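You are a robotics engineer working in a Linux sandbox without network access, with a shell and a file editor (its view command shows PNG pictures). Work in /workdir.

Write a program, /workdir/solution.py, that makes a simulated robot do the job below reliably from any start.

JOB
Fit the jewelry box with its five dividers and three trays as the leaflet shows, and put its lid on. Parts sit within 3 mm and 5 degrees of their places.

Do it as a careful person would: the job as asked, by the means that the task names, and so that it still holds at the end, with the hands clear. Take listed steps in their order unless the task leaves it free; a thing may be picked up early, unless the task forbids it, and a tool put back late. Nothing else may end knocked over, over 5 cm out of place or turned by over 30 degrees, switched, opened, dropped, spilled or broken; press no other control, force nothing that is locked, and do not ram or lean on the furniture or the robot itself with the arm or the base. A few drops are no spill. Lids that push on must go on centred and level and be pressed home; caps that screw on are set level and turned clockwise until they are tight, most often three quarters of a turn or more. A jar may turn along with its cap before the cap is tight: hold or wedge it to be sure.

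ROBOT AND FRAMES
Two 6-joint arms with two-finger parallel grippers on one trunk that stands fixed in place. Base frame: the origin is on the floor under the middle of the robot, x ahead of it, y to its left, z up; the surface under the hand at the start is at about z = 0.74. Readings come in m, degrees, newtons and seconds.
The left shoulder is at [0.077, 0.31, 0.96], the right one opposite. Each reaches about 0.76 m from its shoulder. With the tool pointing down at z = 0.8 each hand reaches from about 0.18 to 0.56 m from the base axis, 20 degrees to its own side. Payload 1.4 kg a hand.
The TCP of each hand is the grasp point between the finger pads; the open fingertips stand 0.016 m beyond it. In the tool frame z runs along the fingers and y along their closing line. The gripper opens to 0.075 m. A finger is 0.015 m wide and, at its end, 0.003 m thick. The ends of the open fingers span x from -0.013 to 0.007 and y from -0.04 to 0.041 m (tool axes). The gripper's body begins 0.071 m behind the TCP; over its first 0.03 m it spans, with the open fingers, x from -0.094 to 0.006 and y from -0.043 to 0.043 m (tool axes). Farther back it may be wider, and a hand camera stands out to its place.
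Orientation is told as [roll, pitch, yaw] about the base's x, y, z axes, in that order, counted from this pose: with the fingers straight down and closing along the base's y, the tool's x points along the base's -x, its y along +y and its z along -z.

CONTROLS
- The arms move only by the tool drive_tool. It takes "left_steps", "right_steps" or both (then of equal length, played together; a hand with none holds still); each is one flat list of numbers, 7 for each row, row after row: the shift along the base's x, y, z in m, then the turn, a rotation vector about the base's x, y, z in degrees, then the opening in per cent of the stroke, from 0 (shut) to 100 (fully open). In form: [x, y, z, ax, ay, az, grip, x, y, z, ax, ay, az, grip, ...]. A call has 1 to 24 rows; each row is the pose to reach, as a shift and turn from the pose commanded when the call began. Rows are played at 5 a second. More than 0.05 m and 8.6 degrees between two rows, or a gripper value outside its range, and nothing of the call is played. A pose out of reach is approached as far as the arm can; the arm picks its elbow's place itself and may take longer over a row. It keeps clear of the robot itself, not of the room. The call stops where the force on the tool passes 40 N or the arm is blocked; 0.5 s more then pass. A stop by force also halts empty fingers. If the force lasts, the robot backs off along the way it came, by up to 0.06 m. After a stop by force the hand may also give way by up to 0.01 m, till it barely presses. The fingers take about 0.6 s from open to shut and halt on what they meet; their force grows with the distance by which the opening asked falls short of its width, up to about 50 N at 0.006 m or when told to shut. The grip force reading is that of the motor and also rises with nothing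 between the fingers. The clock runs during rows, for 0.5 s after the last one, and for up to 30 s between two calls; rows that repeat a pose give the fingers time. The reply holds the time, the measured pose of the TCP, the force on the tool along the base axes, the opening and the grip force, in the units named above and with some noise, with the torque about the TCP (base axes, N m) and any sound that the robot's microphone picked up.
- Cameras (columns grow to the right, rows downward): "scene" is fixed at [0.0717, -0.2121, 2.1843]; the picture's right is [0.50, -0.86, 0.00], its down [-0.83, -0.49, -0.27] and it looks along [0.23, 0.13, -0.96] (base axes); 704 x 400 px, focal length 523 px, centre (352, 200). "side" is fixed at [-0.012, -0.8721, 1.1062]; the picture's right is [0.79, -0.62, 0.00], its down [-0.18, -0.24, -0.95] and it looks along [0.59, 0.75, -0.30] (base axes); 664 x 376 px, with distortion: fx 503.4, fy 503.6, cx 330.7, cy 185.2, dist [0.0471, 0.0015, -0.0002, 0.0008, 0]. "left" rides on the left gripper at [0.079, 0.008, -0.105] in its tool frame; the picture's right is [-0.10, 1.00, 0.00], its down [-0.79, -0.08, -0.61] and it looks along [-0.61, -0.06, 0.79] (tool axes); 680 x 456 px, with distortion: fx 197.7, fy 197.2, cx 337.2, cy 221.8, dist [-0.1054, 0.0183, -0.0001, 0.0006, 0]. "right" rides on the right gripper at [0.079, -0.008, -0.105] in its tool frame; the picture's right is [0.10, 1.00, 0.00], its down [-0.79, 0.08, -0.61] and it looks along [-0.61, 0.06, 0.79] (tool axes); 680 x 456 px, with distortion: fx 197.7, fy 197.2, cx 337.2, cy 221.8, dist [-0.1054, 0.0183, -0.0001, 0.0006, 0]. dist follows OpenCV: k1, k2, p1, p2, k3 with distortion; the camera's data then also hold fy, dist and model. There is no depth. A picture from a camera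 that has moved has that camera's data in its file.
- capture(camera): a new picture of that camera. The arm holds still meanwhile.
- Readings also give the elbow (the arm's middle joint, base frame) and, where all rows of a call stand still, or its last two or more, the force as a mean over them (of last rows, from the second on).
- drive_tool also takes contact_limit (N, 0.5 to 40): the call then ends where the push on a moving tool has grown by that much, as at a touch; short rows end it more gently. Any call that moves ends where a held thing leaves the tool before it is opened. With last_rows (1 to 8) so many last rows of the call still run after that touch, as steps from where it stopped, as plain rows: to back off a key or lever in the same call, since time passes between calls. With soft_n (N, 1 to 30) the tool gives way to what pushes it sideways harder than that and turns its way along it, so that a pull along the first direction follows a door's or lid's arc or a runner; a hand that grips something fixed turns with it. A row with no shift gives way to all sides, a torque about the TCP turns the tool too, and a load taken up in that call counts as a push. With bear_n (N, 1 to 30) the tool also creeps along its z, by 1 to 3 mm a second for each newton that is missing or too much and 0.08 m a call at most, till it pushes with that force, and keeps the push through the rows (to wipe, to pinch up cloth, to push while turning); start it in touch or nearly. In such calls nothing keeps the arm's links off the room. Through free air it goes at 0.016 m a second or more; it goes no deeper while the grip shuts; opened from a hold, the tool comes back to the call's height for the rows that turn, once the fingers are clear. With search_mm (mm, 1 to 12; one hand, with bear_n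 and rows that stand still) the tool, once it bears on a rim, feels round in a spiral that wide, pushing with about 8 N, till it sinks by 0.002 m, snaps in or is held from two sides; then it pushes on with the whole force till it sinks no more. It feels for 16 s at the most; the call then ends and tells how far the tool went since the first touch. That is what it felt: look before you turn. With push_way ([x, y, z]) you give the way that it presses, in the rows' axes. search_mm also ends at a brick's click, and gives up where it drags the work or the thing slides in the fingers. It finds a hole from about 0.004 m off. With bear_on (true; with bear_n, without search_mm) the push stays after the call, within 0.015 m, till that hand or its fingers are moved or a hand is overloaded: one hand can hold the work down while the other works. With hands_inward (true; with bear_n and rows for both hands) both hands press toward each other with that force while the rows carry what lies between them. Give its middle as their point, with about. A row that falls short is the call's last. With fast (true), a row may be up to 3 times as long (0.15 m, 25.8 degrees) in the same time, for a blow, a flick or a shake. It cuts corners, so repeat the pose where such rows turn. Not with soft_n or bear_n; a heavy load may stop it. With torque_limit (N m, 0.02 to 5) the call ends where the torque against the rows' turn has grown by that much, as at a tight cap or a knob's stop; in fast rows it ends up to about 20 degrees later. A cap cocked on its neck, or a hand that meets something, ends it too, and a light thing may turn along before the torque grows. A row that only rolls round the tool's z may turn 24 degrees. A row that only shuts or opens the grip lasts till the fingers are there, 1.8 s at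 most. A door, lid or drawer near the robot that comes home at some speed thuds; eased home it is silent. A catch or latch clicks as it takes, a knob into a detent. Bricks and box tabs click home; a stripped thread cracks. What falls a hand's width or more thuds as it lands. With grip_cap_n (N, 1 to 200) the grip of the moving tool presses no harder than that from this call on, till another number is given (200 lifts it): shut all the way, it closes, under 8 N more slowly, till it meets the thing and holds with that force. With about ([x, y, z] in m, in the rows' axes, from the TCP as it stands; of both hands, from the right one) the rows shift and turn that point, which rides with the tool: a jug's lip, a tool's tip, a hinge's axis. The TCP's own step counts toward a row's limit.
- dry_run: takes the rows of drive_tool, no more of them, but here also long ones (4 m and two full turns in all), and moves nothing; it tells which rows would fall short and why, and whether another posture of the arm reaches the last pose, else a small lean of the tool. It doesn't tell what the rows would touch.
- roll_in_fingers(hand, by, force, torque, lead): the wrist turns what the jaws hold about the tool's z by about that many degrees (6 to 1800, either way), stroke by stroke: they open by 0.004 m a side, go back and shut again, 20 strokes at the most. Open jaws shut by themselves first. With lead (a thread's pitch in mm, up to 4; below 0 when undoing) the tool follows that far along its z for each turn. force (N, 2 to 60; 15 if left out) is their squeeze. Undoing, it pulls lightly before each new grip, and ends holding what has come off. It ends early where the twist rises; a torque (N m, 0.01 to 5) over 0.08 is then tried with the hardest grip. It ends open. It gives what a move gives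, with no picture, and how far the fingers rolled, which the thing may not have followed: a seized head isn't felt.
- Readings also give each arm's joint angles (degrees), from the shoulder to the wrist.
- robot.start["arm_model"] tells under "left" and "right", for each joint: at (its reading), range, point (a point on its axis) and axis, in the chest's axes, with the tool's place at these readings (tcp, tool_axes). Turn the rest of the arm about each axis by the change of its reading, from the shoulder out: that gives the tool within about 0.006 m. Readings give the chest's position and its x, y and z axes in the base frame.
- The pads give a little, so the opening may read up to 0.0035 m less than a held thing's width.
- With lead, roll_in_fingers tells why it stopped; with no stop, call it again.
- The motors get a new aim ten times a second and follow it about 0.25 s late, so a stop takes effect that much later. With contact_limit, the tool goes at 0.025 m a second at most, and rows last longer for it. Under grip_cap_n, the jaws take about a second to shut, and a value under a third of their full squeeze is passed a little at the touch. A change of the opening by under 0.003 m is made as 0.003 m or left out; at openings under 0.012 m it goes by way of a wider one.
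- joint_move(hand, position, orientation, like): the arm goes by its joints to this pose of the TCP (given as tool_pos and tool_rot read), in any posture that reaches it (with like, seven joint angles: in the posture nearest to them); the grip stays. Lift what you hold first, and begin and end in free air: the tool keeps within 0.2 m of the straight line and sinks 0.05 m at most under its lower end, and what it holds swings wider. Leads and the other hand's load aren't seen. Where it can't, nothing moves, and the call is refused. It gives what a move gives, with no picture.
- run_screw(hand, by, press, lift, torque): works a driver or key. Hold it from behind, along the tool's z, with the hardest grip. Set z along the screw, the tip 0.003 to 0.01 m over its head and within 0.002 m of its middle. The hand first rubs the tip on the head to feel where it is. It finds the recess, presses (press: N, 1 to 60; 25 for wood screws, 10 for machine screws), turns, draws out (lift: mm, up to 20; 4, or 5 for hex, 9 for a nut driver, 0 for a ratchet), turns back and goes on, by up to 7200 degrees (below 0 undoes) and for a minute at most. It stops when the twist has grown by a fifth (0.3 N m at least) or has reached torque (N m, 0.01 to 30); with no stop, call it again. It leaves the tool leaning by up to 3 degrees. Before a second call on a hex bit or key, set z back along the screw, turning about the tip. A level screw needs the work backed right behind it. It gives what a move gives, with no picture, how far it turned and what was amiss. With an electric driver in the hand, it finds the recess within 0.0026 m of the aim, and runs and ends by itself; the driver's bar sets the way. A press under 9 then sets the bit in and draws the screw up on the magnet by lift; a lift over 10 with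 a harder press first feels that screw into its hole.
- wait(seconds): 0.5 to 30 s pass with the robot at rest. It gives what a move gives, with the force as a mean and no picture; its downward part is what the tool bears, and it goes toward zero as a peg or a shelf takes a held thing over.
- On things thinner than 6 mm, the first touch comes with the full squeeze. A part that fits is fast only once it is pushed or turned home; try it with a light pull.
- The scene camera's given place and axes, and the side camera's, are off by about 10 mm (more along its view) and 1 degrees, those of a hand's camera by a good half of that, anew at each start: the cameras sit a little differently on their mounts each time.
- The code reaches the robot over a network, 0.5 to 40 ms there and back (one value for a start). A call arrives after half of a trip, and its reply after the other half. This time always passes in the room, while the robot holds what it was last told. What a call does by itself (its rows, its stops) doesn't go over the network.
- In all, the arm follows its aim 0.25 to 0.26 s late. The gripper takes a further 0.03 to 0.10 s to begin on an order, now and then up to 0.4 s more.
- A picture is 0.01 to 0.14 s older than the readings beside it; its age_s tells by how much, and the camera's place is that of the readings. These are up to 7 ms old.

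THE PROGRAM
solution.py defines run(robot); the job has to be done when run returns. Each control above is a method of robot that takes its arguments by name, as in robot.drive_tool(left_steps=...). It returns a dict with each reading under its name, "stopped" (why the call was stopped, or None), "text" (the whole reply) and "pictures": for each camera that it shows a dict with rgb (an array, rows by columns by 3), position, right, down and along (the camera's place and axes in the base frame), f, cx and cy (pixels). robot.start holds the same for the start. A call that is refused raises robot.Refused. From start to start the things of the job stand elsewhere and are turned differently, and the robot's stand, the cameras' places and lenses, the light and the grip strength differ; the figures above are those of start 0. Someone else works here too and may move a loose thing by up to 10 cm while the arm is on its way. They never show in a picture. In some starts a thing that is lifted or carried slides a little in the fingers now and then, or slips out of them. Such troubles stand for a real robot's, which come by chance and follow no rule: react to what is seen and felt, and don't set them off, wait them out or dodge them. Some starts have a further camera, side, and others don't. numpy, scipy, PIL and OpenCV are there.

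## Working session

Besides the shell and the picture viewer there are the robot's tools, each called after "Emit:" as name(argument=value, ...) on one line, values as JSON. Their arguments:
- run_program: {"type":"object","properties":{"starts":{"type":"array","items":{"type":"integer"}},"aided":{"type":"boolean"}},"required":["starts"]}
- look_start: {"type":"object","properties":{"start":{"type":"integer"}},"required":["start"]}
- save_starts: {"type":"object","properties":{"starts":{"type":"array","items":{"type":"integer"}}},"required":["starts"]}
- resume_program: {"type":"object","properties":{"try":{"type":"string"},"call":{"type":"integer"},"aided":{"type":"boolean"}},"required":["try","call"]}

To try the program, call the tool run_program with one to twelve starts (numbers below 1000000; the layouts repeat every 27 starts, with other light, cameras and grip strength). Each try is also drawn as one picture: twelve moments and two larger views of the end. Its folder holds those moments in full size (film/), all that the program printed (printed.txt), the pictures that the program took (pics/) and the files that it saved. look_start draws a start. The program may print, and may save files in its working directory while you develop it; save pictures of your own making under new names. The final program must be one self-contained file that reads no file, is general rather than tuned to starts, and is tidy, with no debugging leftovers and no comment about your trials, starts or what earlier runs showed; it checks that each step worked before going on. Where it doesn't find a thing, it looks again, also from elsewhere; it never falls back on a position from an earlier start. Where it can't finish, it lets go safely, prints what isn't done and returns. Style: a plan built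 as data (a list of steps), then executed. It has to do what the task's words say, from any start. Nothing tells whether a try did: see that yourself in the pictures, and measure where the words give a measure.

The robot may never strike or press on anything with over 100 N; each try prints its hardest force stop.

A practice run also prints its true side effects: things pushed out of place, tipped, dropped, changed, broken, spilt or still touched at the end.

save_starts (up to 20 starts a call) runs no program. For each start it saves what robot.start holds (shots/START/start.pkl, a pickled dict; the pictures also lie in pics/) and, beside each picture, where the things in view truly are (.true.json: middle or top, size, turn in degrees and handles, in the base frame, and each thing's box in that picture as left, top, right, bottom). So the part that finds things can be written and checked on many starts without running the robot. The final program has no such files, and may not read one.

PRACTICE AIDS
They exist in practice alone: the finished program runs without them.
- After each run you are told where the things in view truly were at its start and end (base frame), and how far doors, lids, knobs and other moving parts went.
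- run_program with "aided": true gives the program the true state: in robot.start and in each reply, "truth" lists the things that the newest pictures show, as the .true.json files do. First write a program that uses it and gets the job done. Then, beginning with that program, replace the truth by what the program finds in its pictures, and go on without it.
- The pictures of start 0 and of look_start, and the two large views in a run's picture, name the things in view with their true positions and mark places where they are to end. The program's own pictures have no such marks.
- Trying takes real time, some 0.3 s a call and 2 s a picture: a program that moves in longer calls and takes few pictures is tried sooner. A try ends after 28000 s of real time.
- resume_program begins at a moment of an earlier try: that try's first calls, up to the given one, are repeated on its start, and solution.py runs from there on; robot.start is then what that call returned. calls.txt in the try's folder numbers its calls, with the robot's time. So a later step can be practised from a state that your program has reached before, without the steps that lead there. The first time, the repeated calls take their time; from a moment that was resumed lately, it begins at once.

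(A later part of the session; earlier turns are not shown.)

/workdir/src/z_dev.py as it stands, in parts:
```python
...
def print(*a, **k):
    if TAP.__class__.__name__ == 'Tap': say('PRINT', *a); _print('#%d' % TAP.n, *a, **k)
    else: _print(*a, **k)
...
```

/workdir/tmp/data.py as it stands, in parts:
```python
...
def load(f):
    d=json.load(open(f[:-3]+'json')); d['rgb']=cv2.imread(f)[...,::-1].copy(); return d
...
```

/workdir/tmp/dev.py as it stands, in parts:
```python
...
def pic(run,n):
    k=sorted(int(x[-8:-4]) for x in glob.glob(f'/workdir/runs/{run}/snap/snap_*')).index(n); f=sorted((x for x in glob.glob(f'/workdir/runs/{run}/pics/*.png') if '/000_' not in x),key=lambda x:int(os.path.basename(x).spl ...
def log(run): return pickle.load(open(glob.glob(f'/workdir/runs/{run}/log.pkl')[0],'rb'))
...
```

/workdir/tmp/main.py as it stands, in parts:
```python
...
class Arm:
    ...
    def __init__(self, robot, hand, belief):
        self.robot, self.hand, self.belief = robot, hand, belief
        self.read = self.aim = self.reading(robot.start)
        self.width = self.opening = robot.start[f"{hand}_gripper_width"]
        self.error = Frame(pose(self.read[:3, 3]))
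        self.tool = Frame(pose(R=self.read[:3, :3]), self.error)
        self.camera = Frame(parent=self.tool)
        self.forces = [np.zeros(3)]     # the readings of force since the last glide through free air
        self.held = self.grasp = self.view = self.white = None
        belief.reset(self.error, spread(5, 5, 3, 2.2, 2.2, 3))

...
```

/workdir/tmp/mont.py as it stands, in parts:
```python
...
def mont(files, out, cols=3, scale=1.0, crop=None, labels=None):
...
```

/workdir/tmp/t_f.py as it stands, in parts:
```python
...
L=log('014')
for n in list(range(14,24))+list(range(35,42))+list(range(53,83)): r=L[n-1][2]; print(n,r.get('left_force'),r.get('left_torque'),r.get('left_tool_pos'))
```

```bash
cd /workdir && cat tmp/dev.py; ls runs/030_start115/snap | grep exam; ls runs/030_start115/pics | sed -n 1,400p | grep -E "^(30[0-9]|31[0-9])" ; cat tmp/mont.py; cat tmp/sel.sh; sed -n '/^#303/,/^#314/p' runs/030_start115/say.txt | cut -c1-250
```

```text
import sys,pickle,glob,json,os
src=open('/workdir/tmp/main.py').read()+'\n'+open('/workdir/src/z_dev.py').read()
exec(compile(src,'devsol','exec'),globals())
sys.path.insert(0,'/workdir/tmp')
from mont import mont
class _T: n=0; t=0; truth=[]
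TAP=_T()
Worker.failures=0; CUR=[0,0]
def snap(run,n,tag='snap'):
    s=Load(open(glob.glob(f'/workdir/runs/{run}/snap/{tag}_{n:04d}.pkl')[0],'rb')).load(); WORKER[0]=s; TAP.wait=TAP.__dict__.get('wait') or (lambda **k: next(r for _,_,r in log(CUR[0])[CUR[1]-1::-1] if 'left_tool_pos' in r)); CUR[:]=run,n; return s
def pic(run,n):
    k=sorted(int(x[-8:-4]) for x in glob.glob(f'/workdir/runs/{run}/snap/snap_*')).index(n); f=sorted((x for x in glob.glob(f'/workdir/runs/{run}/pics/*.png') if '/000_' not in x),key=lambda x:int(os.path.basename(x).split('_')[0]))[k]; d=json.load(open(f[:-3]+'json')); d['rgb']=cv2.imread(f)[...,::-1].copy(); d['name']=f.split('_')[-1][:-4]; return d
def log(run): return pickle.load(open(glob.glob(f'/workdir/runs/{run}/log.pkl')[0],'rb'))
def overlay(p,view,fits,scale=2):
    im=cv2.resize(p['rgb'][...,::-1],None,fx=scale,fy=scale,interpolation=cv2.INTER_CUBIC)
    for e,f,ex in fits:
        px,n,_=e.project(view,f.M); o,w=edge_offsets(view,e,px,n,1.5)
        for q,a,b in zip(px,o,w): cv2.circle(im,tuple(np.round(((q+.5)*scale-.5)*8).astype(int).tolist()),7,(0,255,0) if b>0 and abs(a)<.8 else (0,0,255),-1,cv2.LINE_AA,3)
    return im
exam_0157.pkl
exam_0307.pkl
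exam_0316.pkl
exam_0319.pkl
exam_0323.pkl
exam_0329.pkl
exam_0332.pkl
exam_0458.pkl
exam_0469.pkl
exam_0472.pkl
exam_0571.pkl
exam_0576.pkl
exam_0583.pkl
exam_0590.pkl
exam_0597.pkl
exam_0602.pkl
300_left.json
300_left.png
301_right.json
301_right.png
306_left.json
306_left.png
307_right.json
307_right.png
311_left.json
311_left.png
315_left.json
315_left.png
import sys, cv2, numpy as np
def mont(files, out, cols=3, scale=1.0, crop=None, labels=None):
    ims=[]
    for i,f in enumerate(files):
        im=cv2.imread(f) if isinstance(f,str) else f
        if crop: im=im[crop[1]:crop[3],crop[0]:crop[2]]
        im=cv2.resize(im,None,fx=scale,fy=scale,interpolation=cv2.INTER_CUBIC if scale>1 else cv2.INTER_AREA)
        lab = labels[i] if labels else (f if isinstance(f,str) else str(i))
        cv2.putText(im,lab[-34:],(3,14),cv2.FONT_HERSHEY_SIMPLEX,0.45,(0,255,255),1)
        ims.append(im)
    h=max(i.shape[0] for i in ims); w=max(i.shape[1] for i in ims)
    rows=(len(ims)+cols-1)//cols
    M=np.zeros((rows*h,cols*w,3),np.uint8)
    for i,im in enumerate(ims):
        M[(i//cols)*h:(i//cols)*h+im.shape[0],(i%cols)*w:(i%cols)*w+im.shape[1]]=im
    cv2.imwrite(out,M)
#!/bin/bash
awk -F'#' -v lo=$2 -v hi=$3 '{split($2,a," "); if (a[1]>=lo && a[1]<=hi) print "#"$2}' /workdir/runs/$1/say.txt | cut -c1-${4:-230}
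#303 PRINT fit the right short divider: dropped on purpose
#310 look L:box 0.95/487/s1
#310 examined short at [470.  197.5] True [459.4 206.1 789.6] tilt 23 ['L:short 0.62/195/s24>0.78/102/s0'] ERR [ -3.3 -15.8  45.8] [([0.463, 0.207, 0.743], 90), ([0.5, 0.389, 0.763], 10), ([0.548, 0.388, 0.763], 10)]
#310 survey box(372,62,-76) rack(585,383,-91) board(590,-224,90) short(454,204,22) short(555,382,89) short(513,383,89) red(506,-357,80) green(395,-95,87) blue(455,-235,178) lid(730,-265,130)
#310 ==== put_in ('short', 45, 0, 90) t=418 real=586
#310 approach short left pitch 15 roll 3 w 6.0 cost 1.6 [454.5 203.9 776.9] 22
#313 look L:shortX0.34/193/s6>0.58/110/s2
#313 PRINT fit the right short divider: the short is not where it was
#319 look L:box 0.98/203/s0
#319 examined short at [470.  197.5] False [459.4 206.1 789.6] tilt 23 ['L:shortX0.41/183/s0>0.44/178/s4'] ERR [ -4.3 -15.9  45.8] [([0.463, 0.207, 0.743], 90), ([0.5, 0.389, 0.763], 10), ([0.548, 0.388, 0.763], 10)]
#323 look R:box 0.96/200/s1
#323 examined short at [770.  -42.5] False [459.4 206.1 789.6] tilt 23 ['R:shortX0.49/95/s7>0.52/95/s3'] ERR [ -5.3 -16.5  45.8] [([0.463, 0.207, 0.743], 90), ([0.5, 0.389, 0.763], 10), ([0.548, 0.388, 0.763], 10)]
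#326 look L:box?- L:rack 0.98/274/s1 L:short 0.88/141/s1 L:short 1.00/129/s2
#326 examined short at [607.5 340. ] False [459.4 206.1 789.6] tilt 23 ['L:shortX0.51/64/s5>0.54/63/s2'] ERR [ -5.5 -16.7  45.8] [([0.463, 0.207, 0.743], 90), ([0.5, 0.389, 0.763], 10), ([0.548, 0.388, 0.763], 10)]
#329 look L:box 0.88/268/s3
#332 look L:box 0.81/265/s7
#332 examined short at [467.5 200. ] False [459.4 206.1 789.6] tilt 23 ['L:shortX0.39/211/s0>0.42/213/s4'] ERR [ -5.7 -16.4  45.7] [([0.463, 0.207, 0.743], 90), ([0.5, 0.389, 0.763], 10), ([0.548, 0.388, 0.763], 10)]
#335 look R:box 0.95/229/s8
#335 examined short at [765.  -32.5] True [800.2 -43.5 768.5] tilt 29 ['R:short 0.98/94/s0'] ERR [314.6 258.8  24. ] [([0.463, 0.207, 0.743], 90), ([0.5, 0.389, 0.763], 10), ([0.548, 0.388, 0.763], 10)]
#335 survey box(372,60,-77) rack(584,384,-91) board(590,-223,90) short(794,-43,94) short(556,381,89) short(513,384,89) red(505,-357,80) green(394,-95,87) blue(455,-235,178) lid(730,-265,130)
#335 ==== put_in ('short', 45, 0, 90) t=595 real=922
#335 approach short left pitch 5 roll 0 w 6.0 cost 0.7 [512.8 384.3 748.4] 89
#338 look L:short 1.00/58/s1 L:rack 0.99/319/s3 L:short 0.92/113/s1
#341 look L:short 1.00/69/s3 L:rack 0.99/311/s2 L:short 0.93/105/s1
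#352 look L:short 0.98/105/s1 L:rack 0.97/250/s0 L:short 0.92/102/s1
#353 gripped w 5.1 miss [ 0.9 -0.5  0.5  0.  -0.1  0. ] err [12.9 -0.6  4.6 -2.7 -3.6  4.4]
#357 look L:short 1.00/76/s0
#357 hold [-0.8 -0.2  0.3  0.1 -0.3  0.6] w 5.1
#360 look R:box 0.98/466/s6
#364 watch L:short 0.91/75/s0 L:box 0.95/502/s8 R:box 0.98/391/s0 R:short 0.90/79/s0 rel [ 6.6 -6.2 76.6 -2.5 -0.9  0.2] ERR [-0.6  0.3  0.4]
#375 watch L:short 0.99/78/s0 L:box 0.93/505/s1 R:box 0.99/363/s0 R:short 0.94/65/s0 rel [ 1.  -0.4 62.8  0.1 -0.2 -0.1] ERR [-0.1 -0.  -0.4]
#381 watch L:short 0.98/64/s0 L:box 0.94/490/s1 R:box 0.99/359/s0 R:short 0.98/65/s0 rel [ 0.1 -0.7 58.1 -0.1  0.  -0.1] ERR [-0.8  0.7 -0.1]
#388    lower True 7 0.3,-0.5,57.4|-0.0 f1.1 ; 0.1,-0.5,56.4|-0.1 f0.1 ; 0.5,-0.2,54.3|-0.0 f0.7 ; 0.2,-0.4,53.0|-0.1 f1.2 ; 0.2,-0.3,51.7|-0.1 f1.1 ; -0.4,-0.1,49.7|0.1 f0.5 ; -0.5,0.8,48.0|0.2 f0.1 F [-0.7  0.3  0. ]
#391 watch L:short 0.95/57/s0 L:box 0.93/487/s0 R:box 0.98/365/s0 R:short 0.99/57/s0 rel [-0.4  0.8 48.1  0.2 -0.2  0.1] ERR [-0.8 -0.1 -0.1]
#400    lower True 5 0.3,0.1,32.8|-0.0 f0.5 ; 0.1,0.3,30.4|-0.0 f1.0 ; 0.4,-0.3,29.5|-0.0 f0.9 ; 0.5,-0.2,27.6|-0.1 f-0.2 ; 0.3,-0.1,25.1|-0.0 f1.2 F [-0.4 -0.2  1.1]
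#408    lower True 6 0.0,0.3,18.1|0.1 f-0.2 ; -0.0,0.1,17.4|-0.0 f1.4 ; 0.3,0.3,14.5|-0.0 f0.7 ; 0.3,-0.1,13.1|-0.0 f1.0 ; 0.2,0.0,12.2|-0.0 f0.9 ; -0.2,-0.2,8.2|0.1 f-1.2 F [ 0.6 -1.1 -1.3]
#417    lower False 9 0.0,0.2,0.1|-0.0 f3.2 ; 0.0,0.1,-0.2|-0.0 f4.9 F [-2.   1.2  4.8]
#420 watch L:short 0.94/29/s0 L:box 0.95/453/s0 R:box 0.98/339/s0 R:short?- rel [-0.2  0.7 -0.   0.   0.2  0. ] ERR [-0.6 -0.1 -0.2]
#426 watch L:box 0.93/505/s2 R:box 0.98/400/s0 L:short 1.00/65/s0 R:short?- rel [-0.4  0.7 -0.1 -0.  -0.1  0.2] ERR [ 0.2 -0.3 -0.3]
#426 truth [('long ', -0.4, 20.6, 22.0, 0), ('long ', 0.4, -20.6, 22.0, 0), ('short', 44.4, 1.0, 22.0, 0)]
#426 ==== put_in ('short', 0, 0, 90) t=692 real=1020
#426 approach short left pitch 0 roll 0 w 6.0 cost 0.0 [556.1 381.2 748.6] 89
#429 look L:short 1.00/59/s4 L:rack 0.42/329/s26>0.99/330/s8
#432 look L:short 1.00/101/s2 L:rack 0.98/319/s0
#443 look L:short 0.92/62/s0 L:rack 0.97/285/s0
#444 gripped w 5.4 miss [ 0.2 -0.9  1.7  0.  -0.2  0.1] err [ 2.3 -0.2 -1.2 -2.8 -3.8  4.5]
#448 look L:short 0.95/74/s1
#448 hold [ 0.1  0.1 -1.2  1.   0.1  0.3] w 5.4
#449 DROP short 9 of 28 at [515.7 289.9 825. ]
#452 PRINT fit the middle short divider: dropped on purpose
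#461 look L:box 0.98/464/s2 L:short 0.97/183/s2
#461 examined short at [470.  197.5] True [455.9 215.3 796.5] tilt 30 ['L:short 0.37/85/s6>0.65/86/s0'] ERR [-14.  -15.6  52.3] [([0.463, 0.207, 0.743], 90), ([0.369, 0.02, 0.762], 0), ([0.509, 0.293, 0.763], 0)]
#461 survey box(371,61,-77) rack(582,381,-91) board(589,-223,90) short(521,291,117) short(454,209,26) red(505,-358,80) green(394,-95,87) blue(455,-233,178) lid(730,-267,130)
#461 ==== put_in ('short', 0, 0, 90) t=747 real=1128
#461 approach short left pitch 5 roll 0 w 6.0 cost 0.1 [454.4 208.5 784.5] 26
#464 look L:short 0.55/74/s24>0.75/98/s6 L:short 0.96/96/s4
#466 look L:shortX0.39/155/s0>0.43/189/s0 L:short 0.96/88/s0
#466 PRINT fit the middle short divider: the short is not where it was
#472 look L:box 0.98/213/s1 L:short 0.98/152/s1
#472 examined short at [470.  197.5] False [448.4 209.9 800.8] tilt 28 ['L:shortX0.49/120/s9>0.50/107/s1'] ERR [-10.3 -24.3  56.6] [([0.463, 0.207, 0.743], 90), ([0.369, 0.02, 0.762], 0), ([0.509, 0.293, 0.763], 0)]
#475 look R:box 0.96/224/s2
#475 examined short at [770. -45.] True [793.5 -45.6 772.1] tilt 30 ['R:short 0.99/93/s0'] ERR [317.5 253.2  26.6] [([0.463, 0.207, 0.743], 90), ([0.369, 0.02, 0.762], 0), ([0.509, 0.293, 0.763], 0)]
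#475 survey box(370,61,-77) rack(583,382,-91) board(589,-223,90) short(521,291,117) short(787,-45,92) red(505,-358,80) green(393,-95,87) blue(455,-235,178) lid(730,-268,130)
#475 ==== put_in ('short', 0, 0, 90) t=833 real=1292
#475 approach short left pitch 0 roll 0 w 6.0 cost 0.3 [520.8 290.7 749. ] 117
#478 look L:short 0.99/69/s1 L:rack 0.98/254/s3
#481 look L:short 0.97/70/s2 L:rack 0.99/253/s1
#492 look L:short 0.75/148/s2 L:rack 0.94/251/s1
#493 gripped w 5.1 miss [ 0.   0.4  0.4 -0.9 -0.2  0.2] err [ 7.6 -0.3 -2.6 -2.9 -3.4  4.4]
#497 look L:short 0.99/73/s0
#497 hold [-0.2  0.   0.4  0.5  0.2  0.4] w 5.1
#500 look R:box 0.97/440/s4
#504 watch L:short 0.94/61/s0 L:box 0.94/488/s4 R:box 0.97/367/s0 R:short 0.91/112/s1 rel [ 2.  -3.1 79.3 -1.7  0.8 -0.4] ERR [-0.2 -0.1  0.1]
#515 watch L:short 0.86/60/s0 L:box 0.94/480/s5 R:box 0.97/324/s1 R:short 0.96/107/s0 rel [ 1.6 -0.8 64.1  0.1 -0.3 -0.1] ERR [-0.2  0.6 -0.1]
#522 watch L:short 0.97/54/s0 L:box 0.91/481/s1 R:box 0.97/334/s0 R:short 0.92/93/s0 rel [ 0.3 -0.1 57.9 -0.1 -0.   0.1] ERR [-0.7  0.2 -0.3]
#529    lower True 7 0.2,-0.0,57.3|0.1 f0.6 ; 0.4,0.0,55.5|0.1 f1.7 ; 0.7,0.5,54.5|0.1 f0.2 ; 0.5,0.4,53.1|0.1 f1.2 ; -0.3,-0.2,50.6|0.1 f0.1 ; 0.1,-0.7,49.8|-0.1 f1.2 ; -0.6,0.8,48.2|0.1 f0.9 F [-1.7  0.   0.8]
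#532 watch L:short 0.85/43/s0 L:box 0.92/487/s0 R:box 0.97/356/s0 R:short 0.97/83/s0 rel [-0.5  0.9 48.   0.2  0.1  0.1] ERR [-0.5  0.8 -0.2]
#541    lower True 5 0.2,0.3,31.6|-0.0 f0.8 ; 0.1,0.6,30.3|-0.0 f1.2 ; 0.0,0.5,29.4|-0.0 f1.0 ; -0.1,0.5,27.8|-0.0 f1.6 ; 0.4,0.3,24.8|-0.1 f0.9 F [-2.4  0.8  0.8]
#550    lower True 7 0.3,-0.3,18.6|-0.1 f1.8 ; 0.4,-0.3,16.9|-0.1 f0.9 ; 0.2,0.1,15.3|-0.0 f1.3 ; 0.5,-0.3,14.5|-0.0 f1.2 ; 0.0,0.1,13.0|-0.0 f0.8 ; -0.1,0.0,11.7|-0.0 f1.3 ; -0.1,-0.1,9.5|0.1 f1.1 F [-0.7 -0.3  1. ]
#557    lower False 5 -0.0,0.2,0.7|0.2 f2.0 ; 0.2,-0.0,-0.1|0.2 f4.5 F [-1.7  0.6  4.4]
#560 watch L:short 0.82/31/s0 L:box 0.91/413/s0 R:box 0.89/377/s0 R:short?- rel [-0.4  0.5  0.2 -0.   0.   0.1] ERR [-0.4  0.5  0. ]
#566 watch L:box 0.94/477/s2 R:box 0.91/459/s0 L:short 1.00/64/s0 R:short?- rel [-0.4  0.4 -0.  -0.1  0.1  0. ] ERR [-0.4  0.4 -0.2]
#566 truth [('long ', -0.4, 20.6, 22.0, 0), ('long ', 0.4, -20.6, 22.0, 0), ('short', 44.4, 1.0, 22.0, 0), ('short', -0.0, 0.0, 22.0, 0)]
#566 ==== put_in ('short', -45, 0, 90) t=936 real=1411
#566 PRINT fit the left short divider: no grasp reaches the short
#570 survey box(371,62,-77) rack(585,384,-92) board(588,-223,90) short(770,-45,88) red(505,-358,80) green(393,-95,87) blue(455,-235,178) lid(730,-268,130)
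#570 ==== put_in ('short', -45, 0, 90) t=950 real=1433
#570 PRINT fit the left short divider: no grasp reaches the short
#574 look R:box 0.99/220/s2
#574 examined short at [770. -45.] True [786.9 -56.  778.6] tilt 31 ['R:short 1.00/92/s0'] ERR [324.  245.   32.7] [([0.463, 0.207, 0.743], 90), ([0.369, 0.02, 0.762], 0), ([0.358, 0.063, 0.762], 0)]
#574 survey box(371,62,-77) rack(585,383,-92) board(588,-223,90) short(780,-56,90) red(505,-358,80) green(393,-95,87) blue(455,-235,178) lid(730,-268,130)
#574 ==== put_in ('short', -45, 0, 90) t=976 real=1481
#574 PRINT fit the left short divider: no grasp reaches the short
#580 look R:box?-
#580 examined short at [770. -45.] True [789.5 -41.1 759.8] tilt 57 ['R:short 1.00/65/s0'] ERR [310.4 249.8  13.9] [([0.463, 0.207, 0.743], 90), ([0.369, 0.02, 0.762], 0), ([0.358, 0.063, 0.762], 0)]
#580 survey box(372,62,-77) rack(585,383,-92) board(588,-223,90) short(801,-41,87) red(503,-358,80) green(393,-95,87) blue(455,-235,178) lid(730,-268,130)
#580 ==== put_in ('short', -45, 0, 90) t=1016 real=1535
#580 PRINT fit the left short divider: no grasp reaches the short
#587 look R:box?-
#587 examined short at [770. -45.] True [776.  -40.9 768.7] tilt 55 ['R:short 0.94/72/s6'] ERR [308.  235.8  22.9] [([0.463, 0.207, 0.743], 90), ([0.369, 0.02, 0.762], 0), ([0.358, 0.063, 0.762], 0)]
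#587 survey box(372,63,-77) rack(585,383,-92) board(588,-222,90) short(787,-43,83) red(503,-357,80) green(393,-95,87) blue(455,-235,178) lid(730,-267,130)
#587 ==== put_in ('short', -45, 0, 90) t=1058 real=1583
#587 PRINT fit the left short divider: no grasp reaches the short
#594 look R:box?-
#594 examined short at [770. -45.] True [776.5 -41.  769.5] tilt 59 ['R:short 1.00/67/s0'] ERR [308.4 235.9  23.8] [([0.463, 0.207, 0.743], 90), ([0.369, 0.02, 0.762], 0), ([0.358, 0.063, 0.762], 0)]
#594 survey box(372,63,-77) rack(585,383,-92) board(588,-222,90) short(788,-43,83) red(503,-357,80) green(393,-95,87) blue(455,-235,178) lid(730,-267,130)
#594 ==== put_in ('short', -45, 0, 90) t=1100 real=1635
#594 PRINT fit the left short divider: no grasp reaches the short
#600 look R:box 0.97/221/s3
#600 examined short at [770. -45.] True [794.  -45.8 769.8] tilt 30 ['R:short 0.98/94/s0'] ERR [316.9 252.9  24.2] [([0.463, 0.207, 0.743], 90), ([0.369, 0.02, 0.762], 0), ([0.358, 0.063, 0.762], 0)]
#600 survey box(372,63,-77) rack(585,383,-92) board(587,-222,90) short(787,-45,92) red(502,-357,80) green(393,-95,87) blue(455,-235,178) lid(730,-267,130)
#600 ==== put_in ('short', -45, 0, 90) t=1140 real=1682
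#600 PRINT fit the left short divider: no grasp reaches the short
#606 look R:box?-
#606 examined short at [770.  -42.5] True [782.2 -34.2 764.9] tilt 65 ['R:short 0.89/74/s5'] ERR [301.  244.9  19.5] [([0.463, 0.207, 0.743], 90), ([0.369, 0.02, 0.762], 0), ([0.358, 0.063, 0.762], 0)]
#606 survey box(372,63,-77) rack(585,383,-92) board(587,-222,90) short(795,-33,92) red(502,-357,80) green(393,-95,87) blue(455,-235,178) lid(730,-267,130)
#606 ==== put_in ('short', -45, 0, 90) t=1185 real=1735
#606 PRINT fit the left short divider: no grasp reaches the short
#608 PRINT not done: fit the left short divider
#608 PRINT end t=1213 real=1750
```

```bash
cd /workdir && cat > tmp/t_e1.py <<'EOF'
exec(open('/workdir/tmp/dev.py').read())
ims=[];L=[]
for run,n in (('030_start115',310),('030_start113',406),('030_start114',80),('030_start114',133),('030_start114',300),('030_start115',335)):
    p=pic(run,n); ims.append(p['rgb'][20:340,130:560,::-1].copy()); L.append(f'{run} {n}')
mont(ims,'/workdir/tmp/v.png',3,1.3,labels=L)
EOF
python tmp/t_e1.py
```

```text
(no output)
```

View /workdir/tmp/v.png

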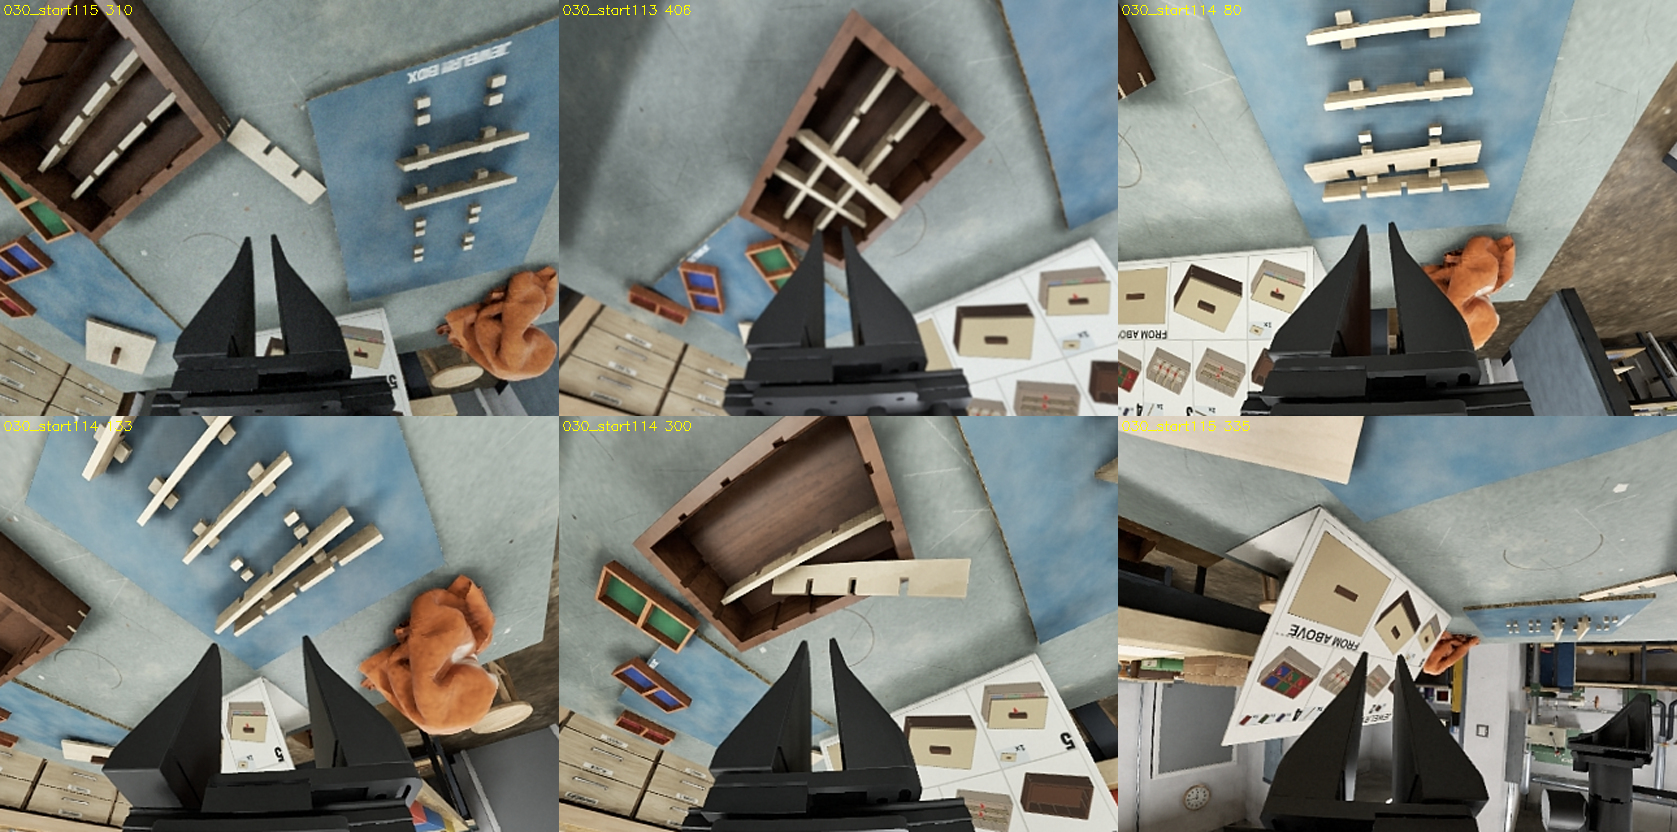

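```bash
cd /workdir && cat > tmp/t_e2.py <<'EOF'
exec(open('/workdir/tmp/dev.py').read())
for run,ns in (('030_start114',(97,98,99,124,125,126,319,320,321)),('030_start112',(154,))):
    L=log(run)
    for n in ns:
        name,k,r=L[n-1]
        print(run,n,name,r.get('left_gripper_width'),r.get('right_gripper_width'),r.get('left_force'),r['text'][:330].replace('\n',' | ') if n==154 else '')
import glob
for f in sorted(glob.glob('/workdir/runs/0[23]*/log.pkl')):
    L=pickle.load(open(f,'rb'))
    for i,(name,k,r) in enumerate(L):
        if r.get('stopped') and 'left the tool' in r['stopped']:
            h='left' if 'left hand' in r['stopped'] else 'right'
            j=max(j for j in range(i) if L[j][2].get(h+'_gripper_width',0)>0 and h+'_steps' in L[j][1] and L[j][1][h+'_steps'][-1]>0)
            print(f.split('/')[3],i+1,h,'w',L[i-1][2].get(h+'_gripper_width'),'calls since grip',i-j,'t %.1f'%(r['time_s']-L[j+1][2]['time_s']),'from',L[j+1][2][h+'_tool_pos'],'at',r[h+'_tool_pos'],'row',r['stopped'].split()[3],'of',len(k[h+'_steps'])//7)
EOF
python tmp/t_e2.py
```

```text
030_start114 97 capture None None None 
030_start114 98 drive_tool 0.0054 0.0115 [-4.2, -1.1, 0.8] 
030_start114 99 drive_tool 0.0458 0.0115 [-0.8, -0.7, 1.0] 
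030_start114 124 capture None None None 
030_start114 125 drive_tool 0.0053 0.0115 [0.4, -0.9, 1.2] 
030_start114 126 drive_tool 0.0453 0.0115 [-1.3, -0.2, 0.4] 
030_start114 319 capture None None None 
030_start114 320 drive_tool 0.012 0.0049 [1.3, -0.3, 0.6] 
030_start114 321 drive_tool 0.012 0.0461 [-0.1, -0.7, 0.3] 
030_start112 154 drive_tool 0.05 0.0364 [1.1, -0.8, -0.3] time_s: 308.4 | left_tool_pos: [0.2373, 0.5065, 0.968] | left_tool_rot: [1.8, -10.5, 21.3] | left_force: [1.1, -0.8, -0.3] | left_torque: [0.02, 0.01, 0.04] | left_gripper_width: 0.05 | left_grasp_force: 0.1 | left_joint angles: [-47.2, -0.7, 0.0, 107.2, 63.4, 87.0, -25.5] | left_elbow: [0.0709, 0.312, 1.224] | right_tool_pos: [0.2231, -0.3073, 0Traceback (most recent call last):
  File "/workdir/tmp/t_e2.py", line 14, in <module>
    print(f.split('/')[3],i+1,h,'w',L[i-1][2].get(h+'_gripper_width'),'calls since grip',i-j,'t %.1f'%(r['time_s']-L[j+1][2]['time_s']),'from',L[j+1][2][h+'_tool_pos'],'at',r[h+'_tool_pos'],'row',r['stopped'].split()[3],'of',len(k[h+'_steps'])//7)
                                                                                                                   ~~~~~~~~~^^^^^^^^^^
KeyError: 'time_s'
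```

```bash
cd /workdir && cat > tmp/t_e2.py <<'EOF'
import glob,pickle,sys
L=pickle.load(open('/workdir/runs/030_start112/log.pkl','rb')); print(L[153][2]['text'].splitlines()[-3:], L[153][2]['right_joint angles'])
for f in sorted(glob.glob('/workdir/runs/0[23]*/log.pkl')):
    L=[x for x in pickle.load(open(f,'rb')) if 'time_s' in x[2]]
    for i,(name,k,r) in enumerate(L):
        if r.get('stopped') and 'left the tool' in r['stopped']:
            h='left' if 'left hand' in r['stopped'] else 'right'
            j=max(j for j in range(i) if h+'_steps' in L[j][1] and L[j][1][h+'_steps'][-1]>0)
            j=next(j for j in range(j+1,i+1) if h+'_steps' in L[j][1])
            print(f.split('/')[3],h,'w',L[i-1][2].get(h+'_gripper_width'),'t %.1f'%(r['time_s']-L[j][2]['time_s']),'from',L[j][2][h+'_tool_pos'],'at',r[h+'_tool_pos'],'row',r['stopped'].split()[3],'of',len(k[h+'_steps'])//7)
EOF
python tmp/t_e2.py
```

```text
["right joints allow a turn about the tool's z of: [110.0, 0.0]", 'chest position: [0.0, 0.0001, 0.96]', 'chest axes: [[1.0, 0.0, 0.0], [0.0, 1.0, 0.0], [0.0, 0.0, 1.0]]'] [-11.0, -3.7, 0.0, 140.7, 45.6, 86.6, 18.7]
020_start1 left w 0.0054 t 3.1 from [0.4525, 0.397, 0.7772] at [0.4544, 0.3916, 0.8497] row 4 of 4
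020_start1 right w 0.0596 t 12.8 from [0.6962, -0.2569, 0.7866] at [0.6055, -0.1974, 0.8681] row 4 of 21
021_start1 left w 0.0052 t 8.3 from [0.4998, 0.3944, 0.7786] at [0.4856, 0.2265, 0.8532] row 10 of 21
021_start1 right w 0.0596 t 13.1 from [0.6959, -0.2556, 0.7873] at [0.601, -0.1896, 0.8666] row 4 of 22
029_start106 right w 0.0136 t 8.9 from [0.6898, -0.2685, 0.7824] at [0.6048, -0.2066, 0.8594] row 7 of 24
030_start112 left w 0.0053 t 2.9 from [0.4972, 0.2943, 0.7754] at [0.4988, 0.2957, 0.8487] row 4 of 4
030_start114 left w 0.0053 t 10.0 from [0.5515, 0.3172, 0.7744] at [0.5423, 0.2936, 0.8491] row 5 of 24
030_start114 right w 0.0052 t 454.4 from [0.3305, -0.1095, 0.937] at [0.4188, -0.1893, 0.8913] row 11 of 24
030_start114 right w 0.0052 t 308.1 from [0.4136, -0.1471, 0.7688] at [0.3169, -0.4473, 0.958] row 9 of 24
```

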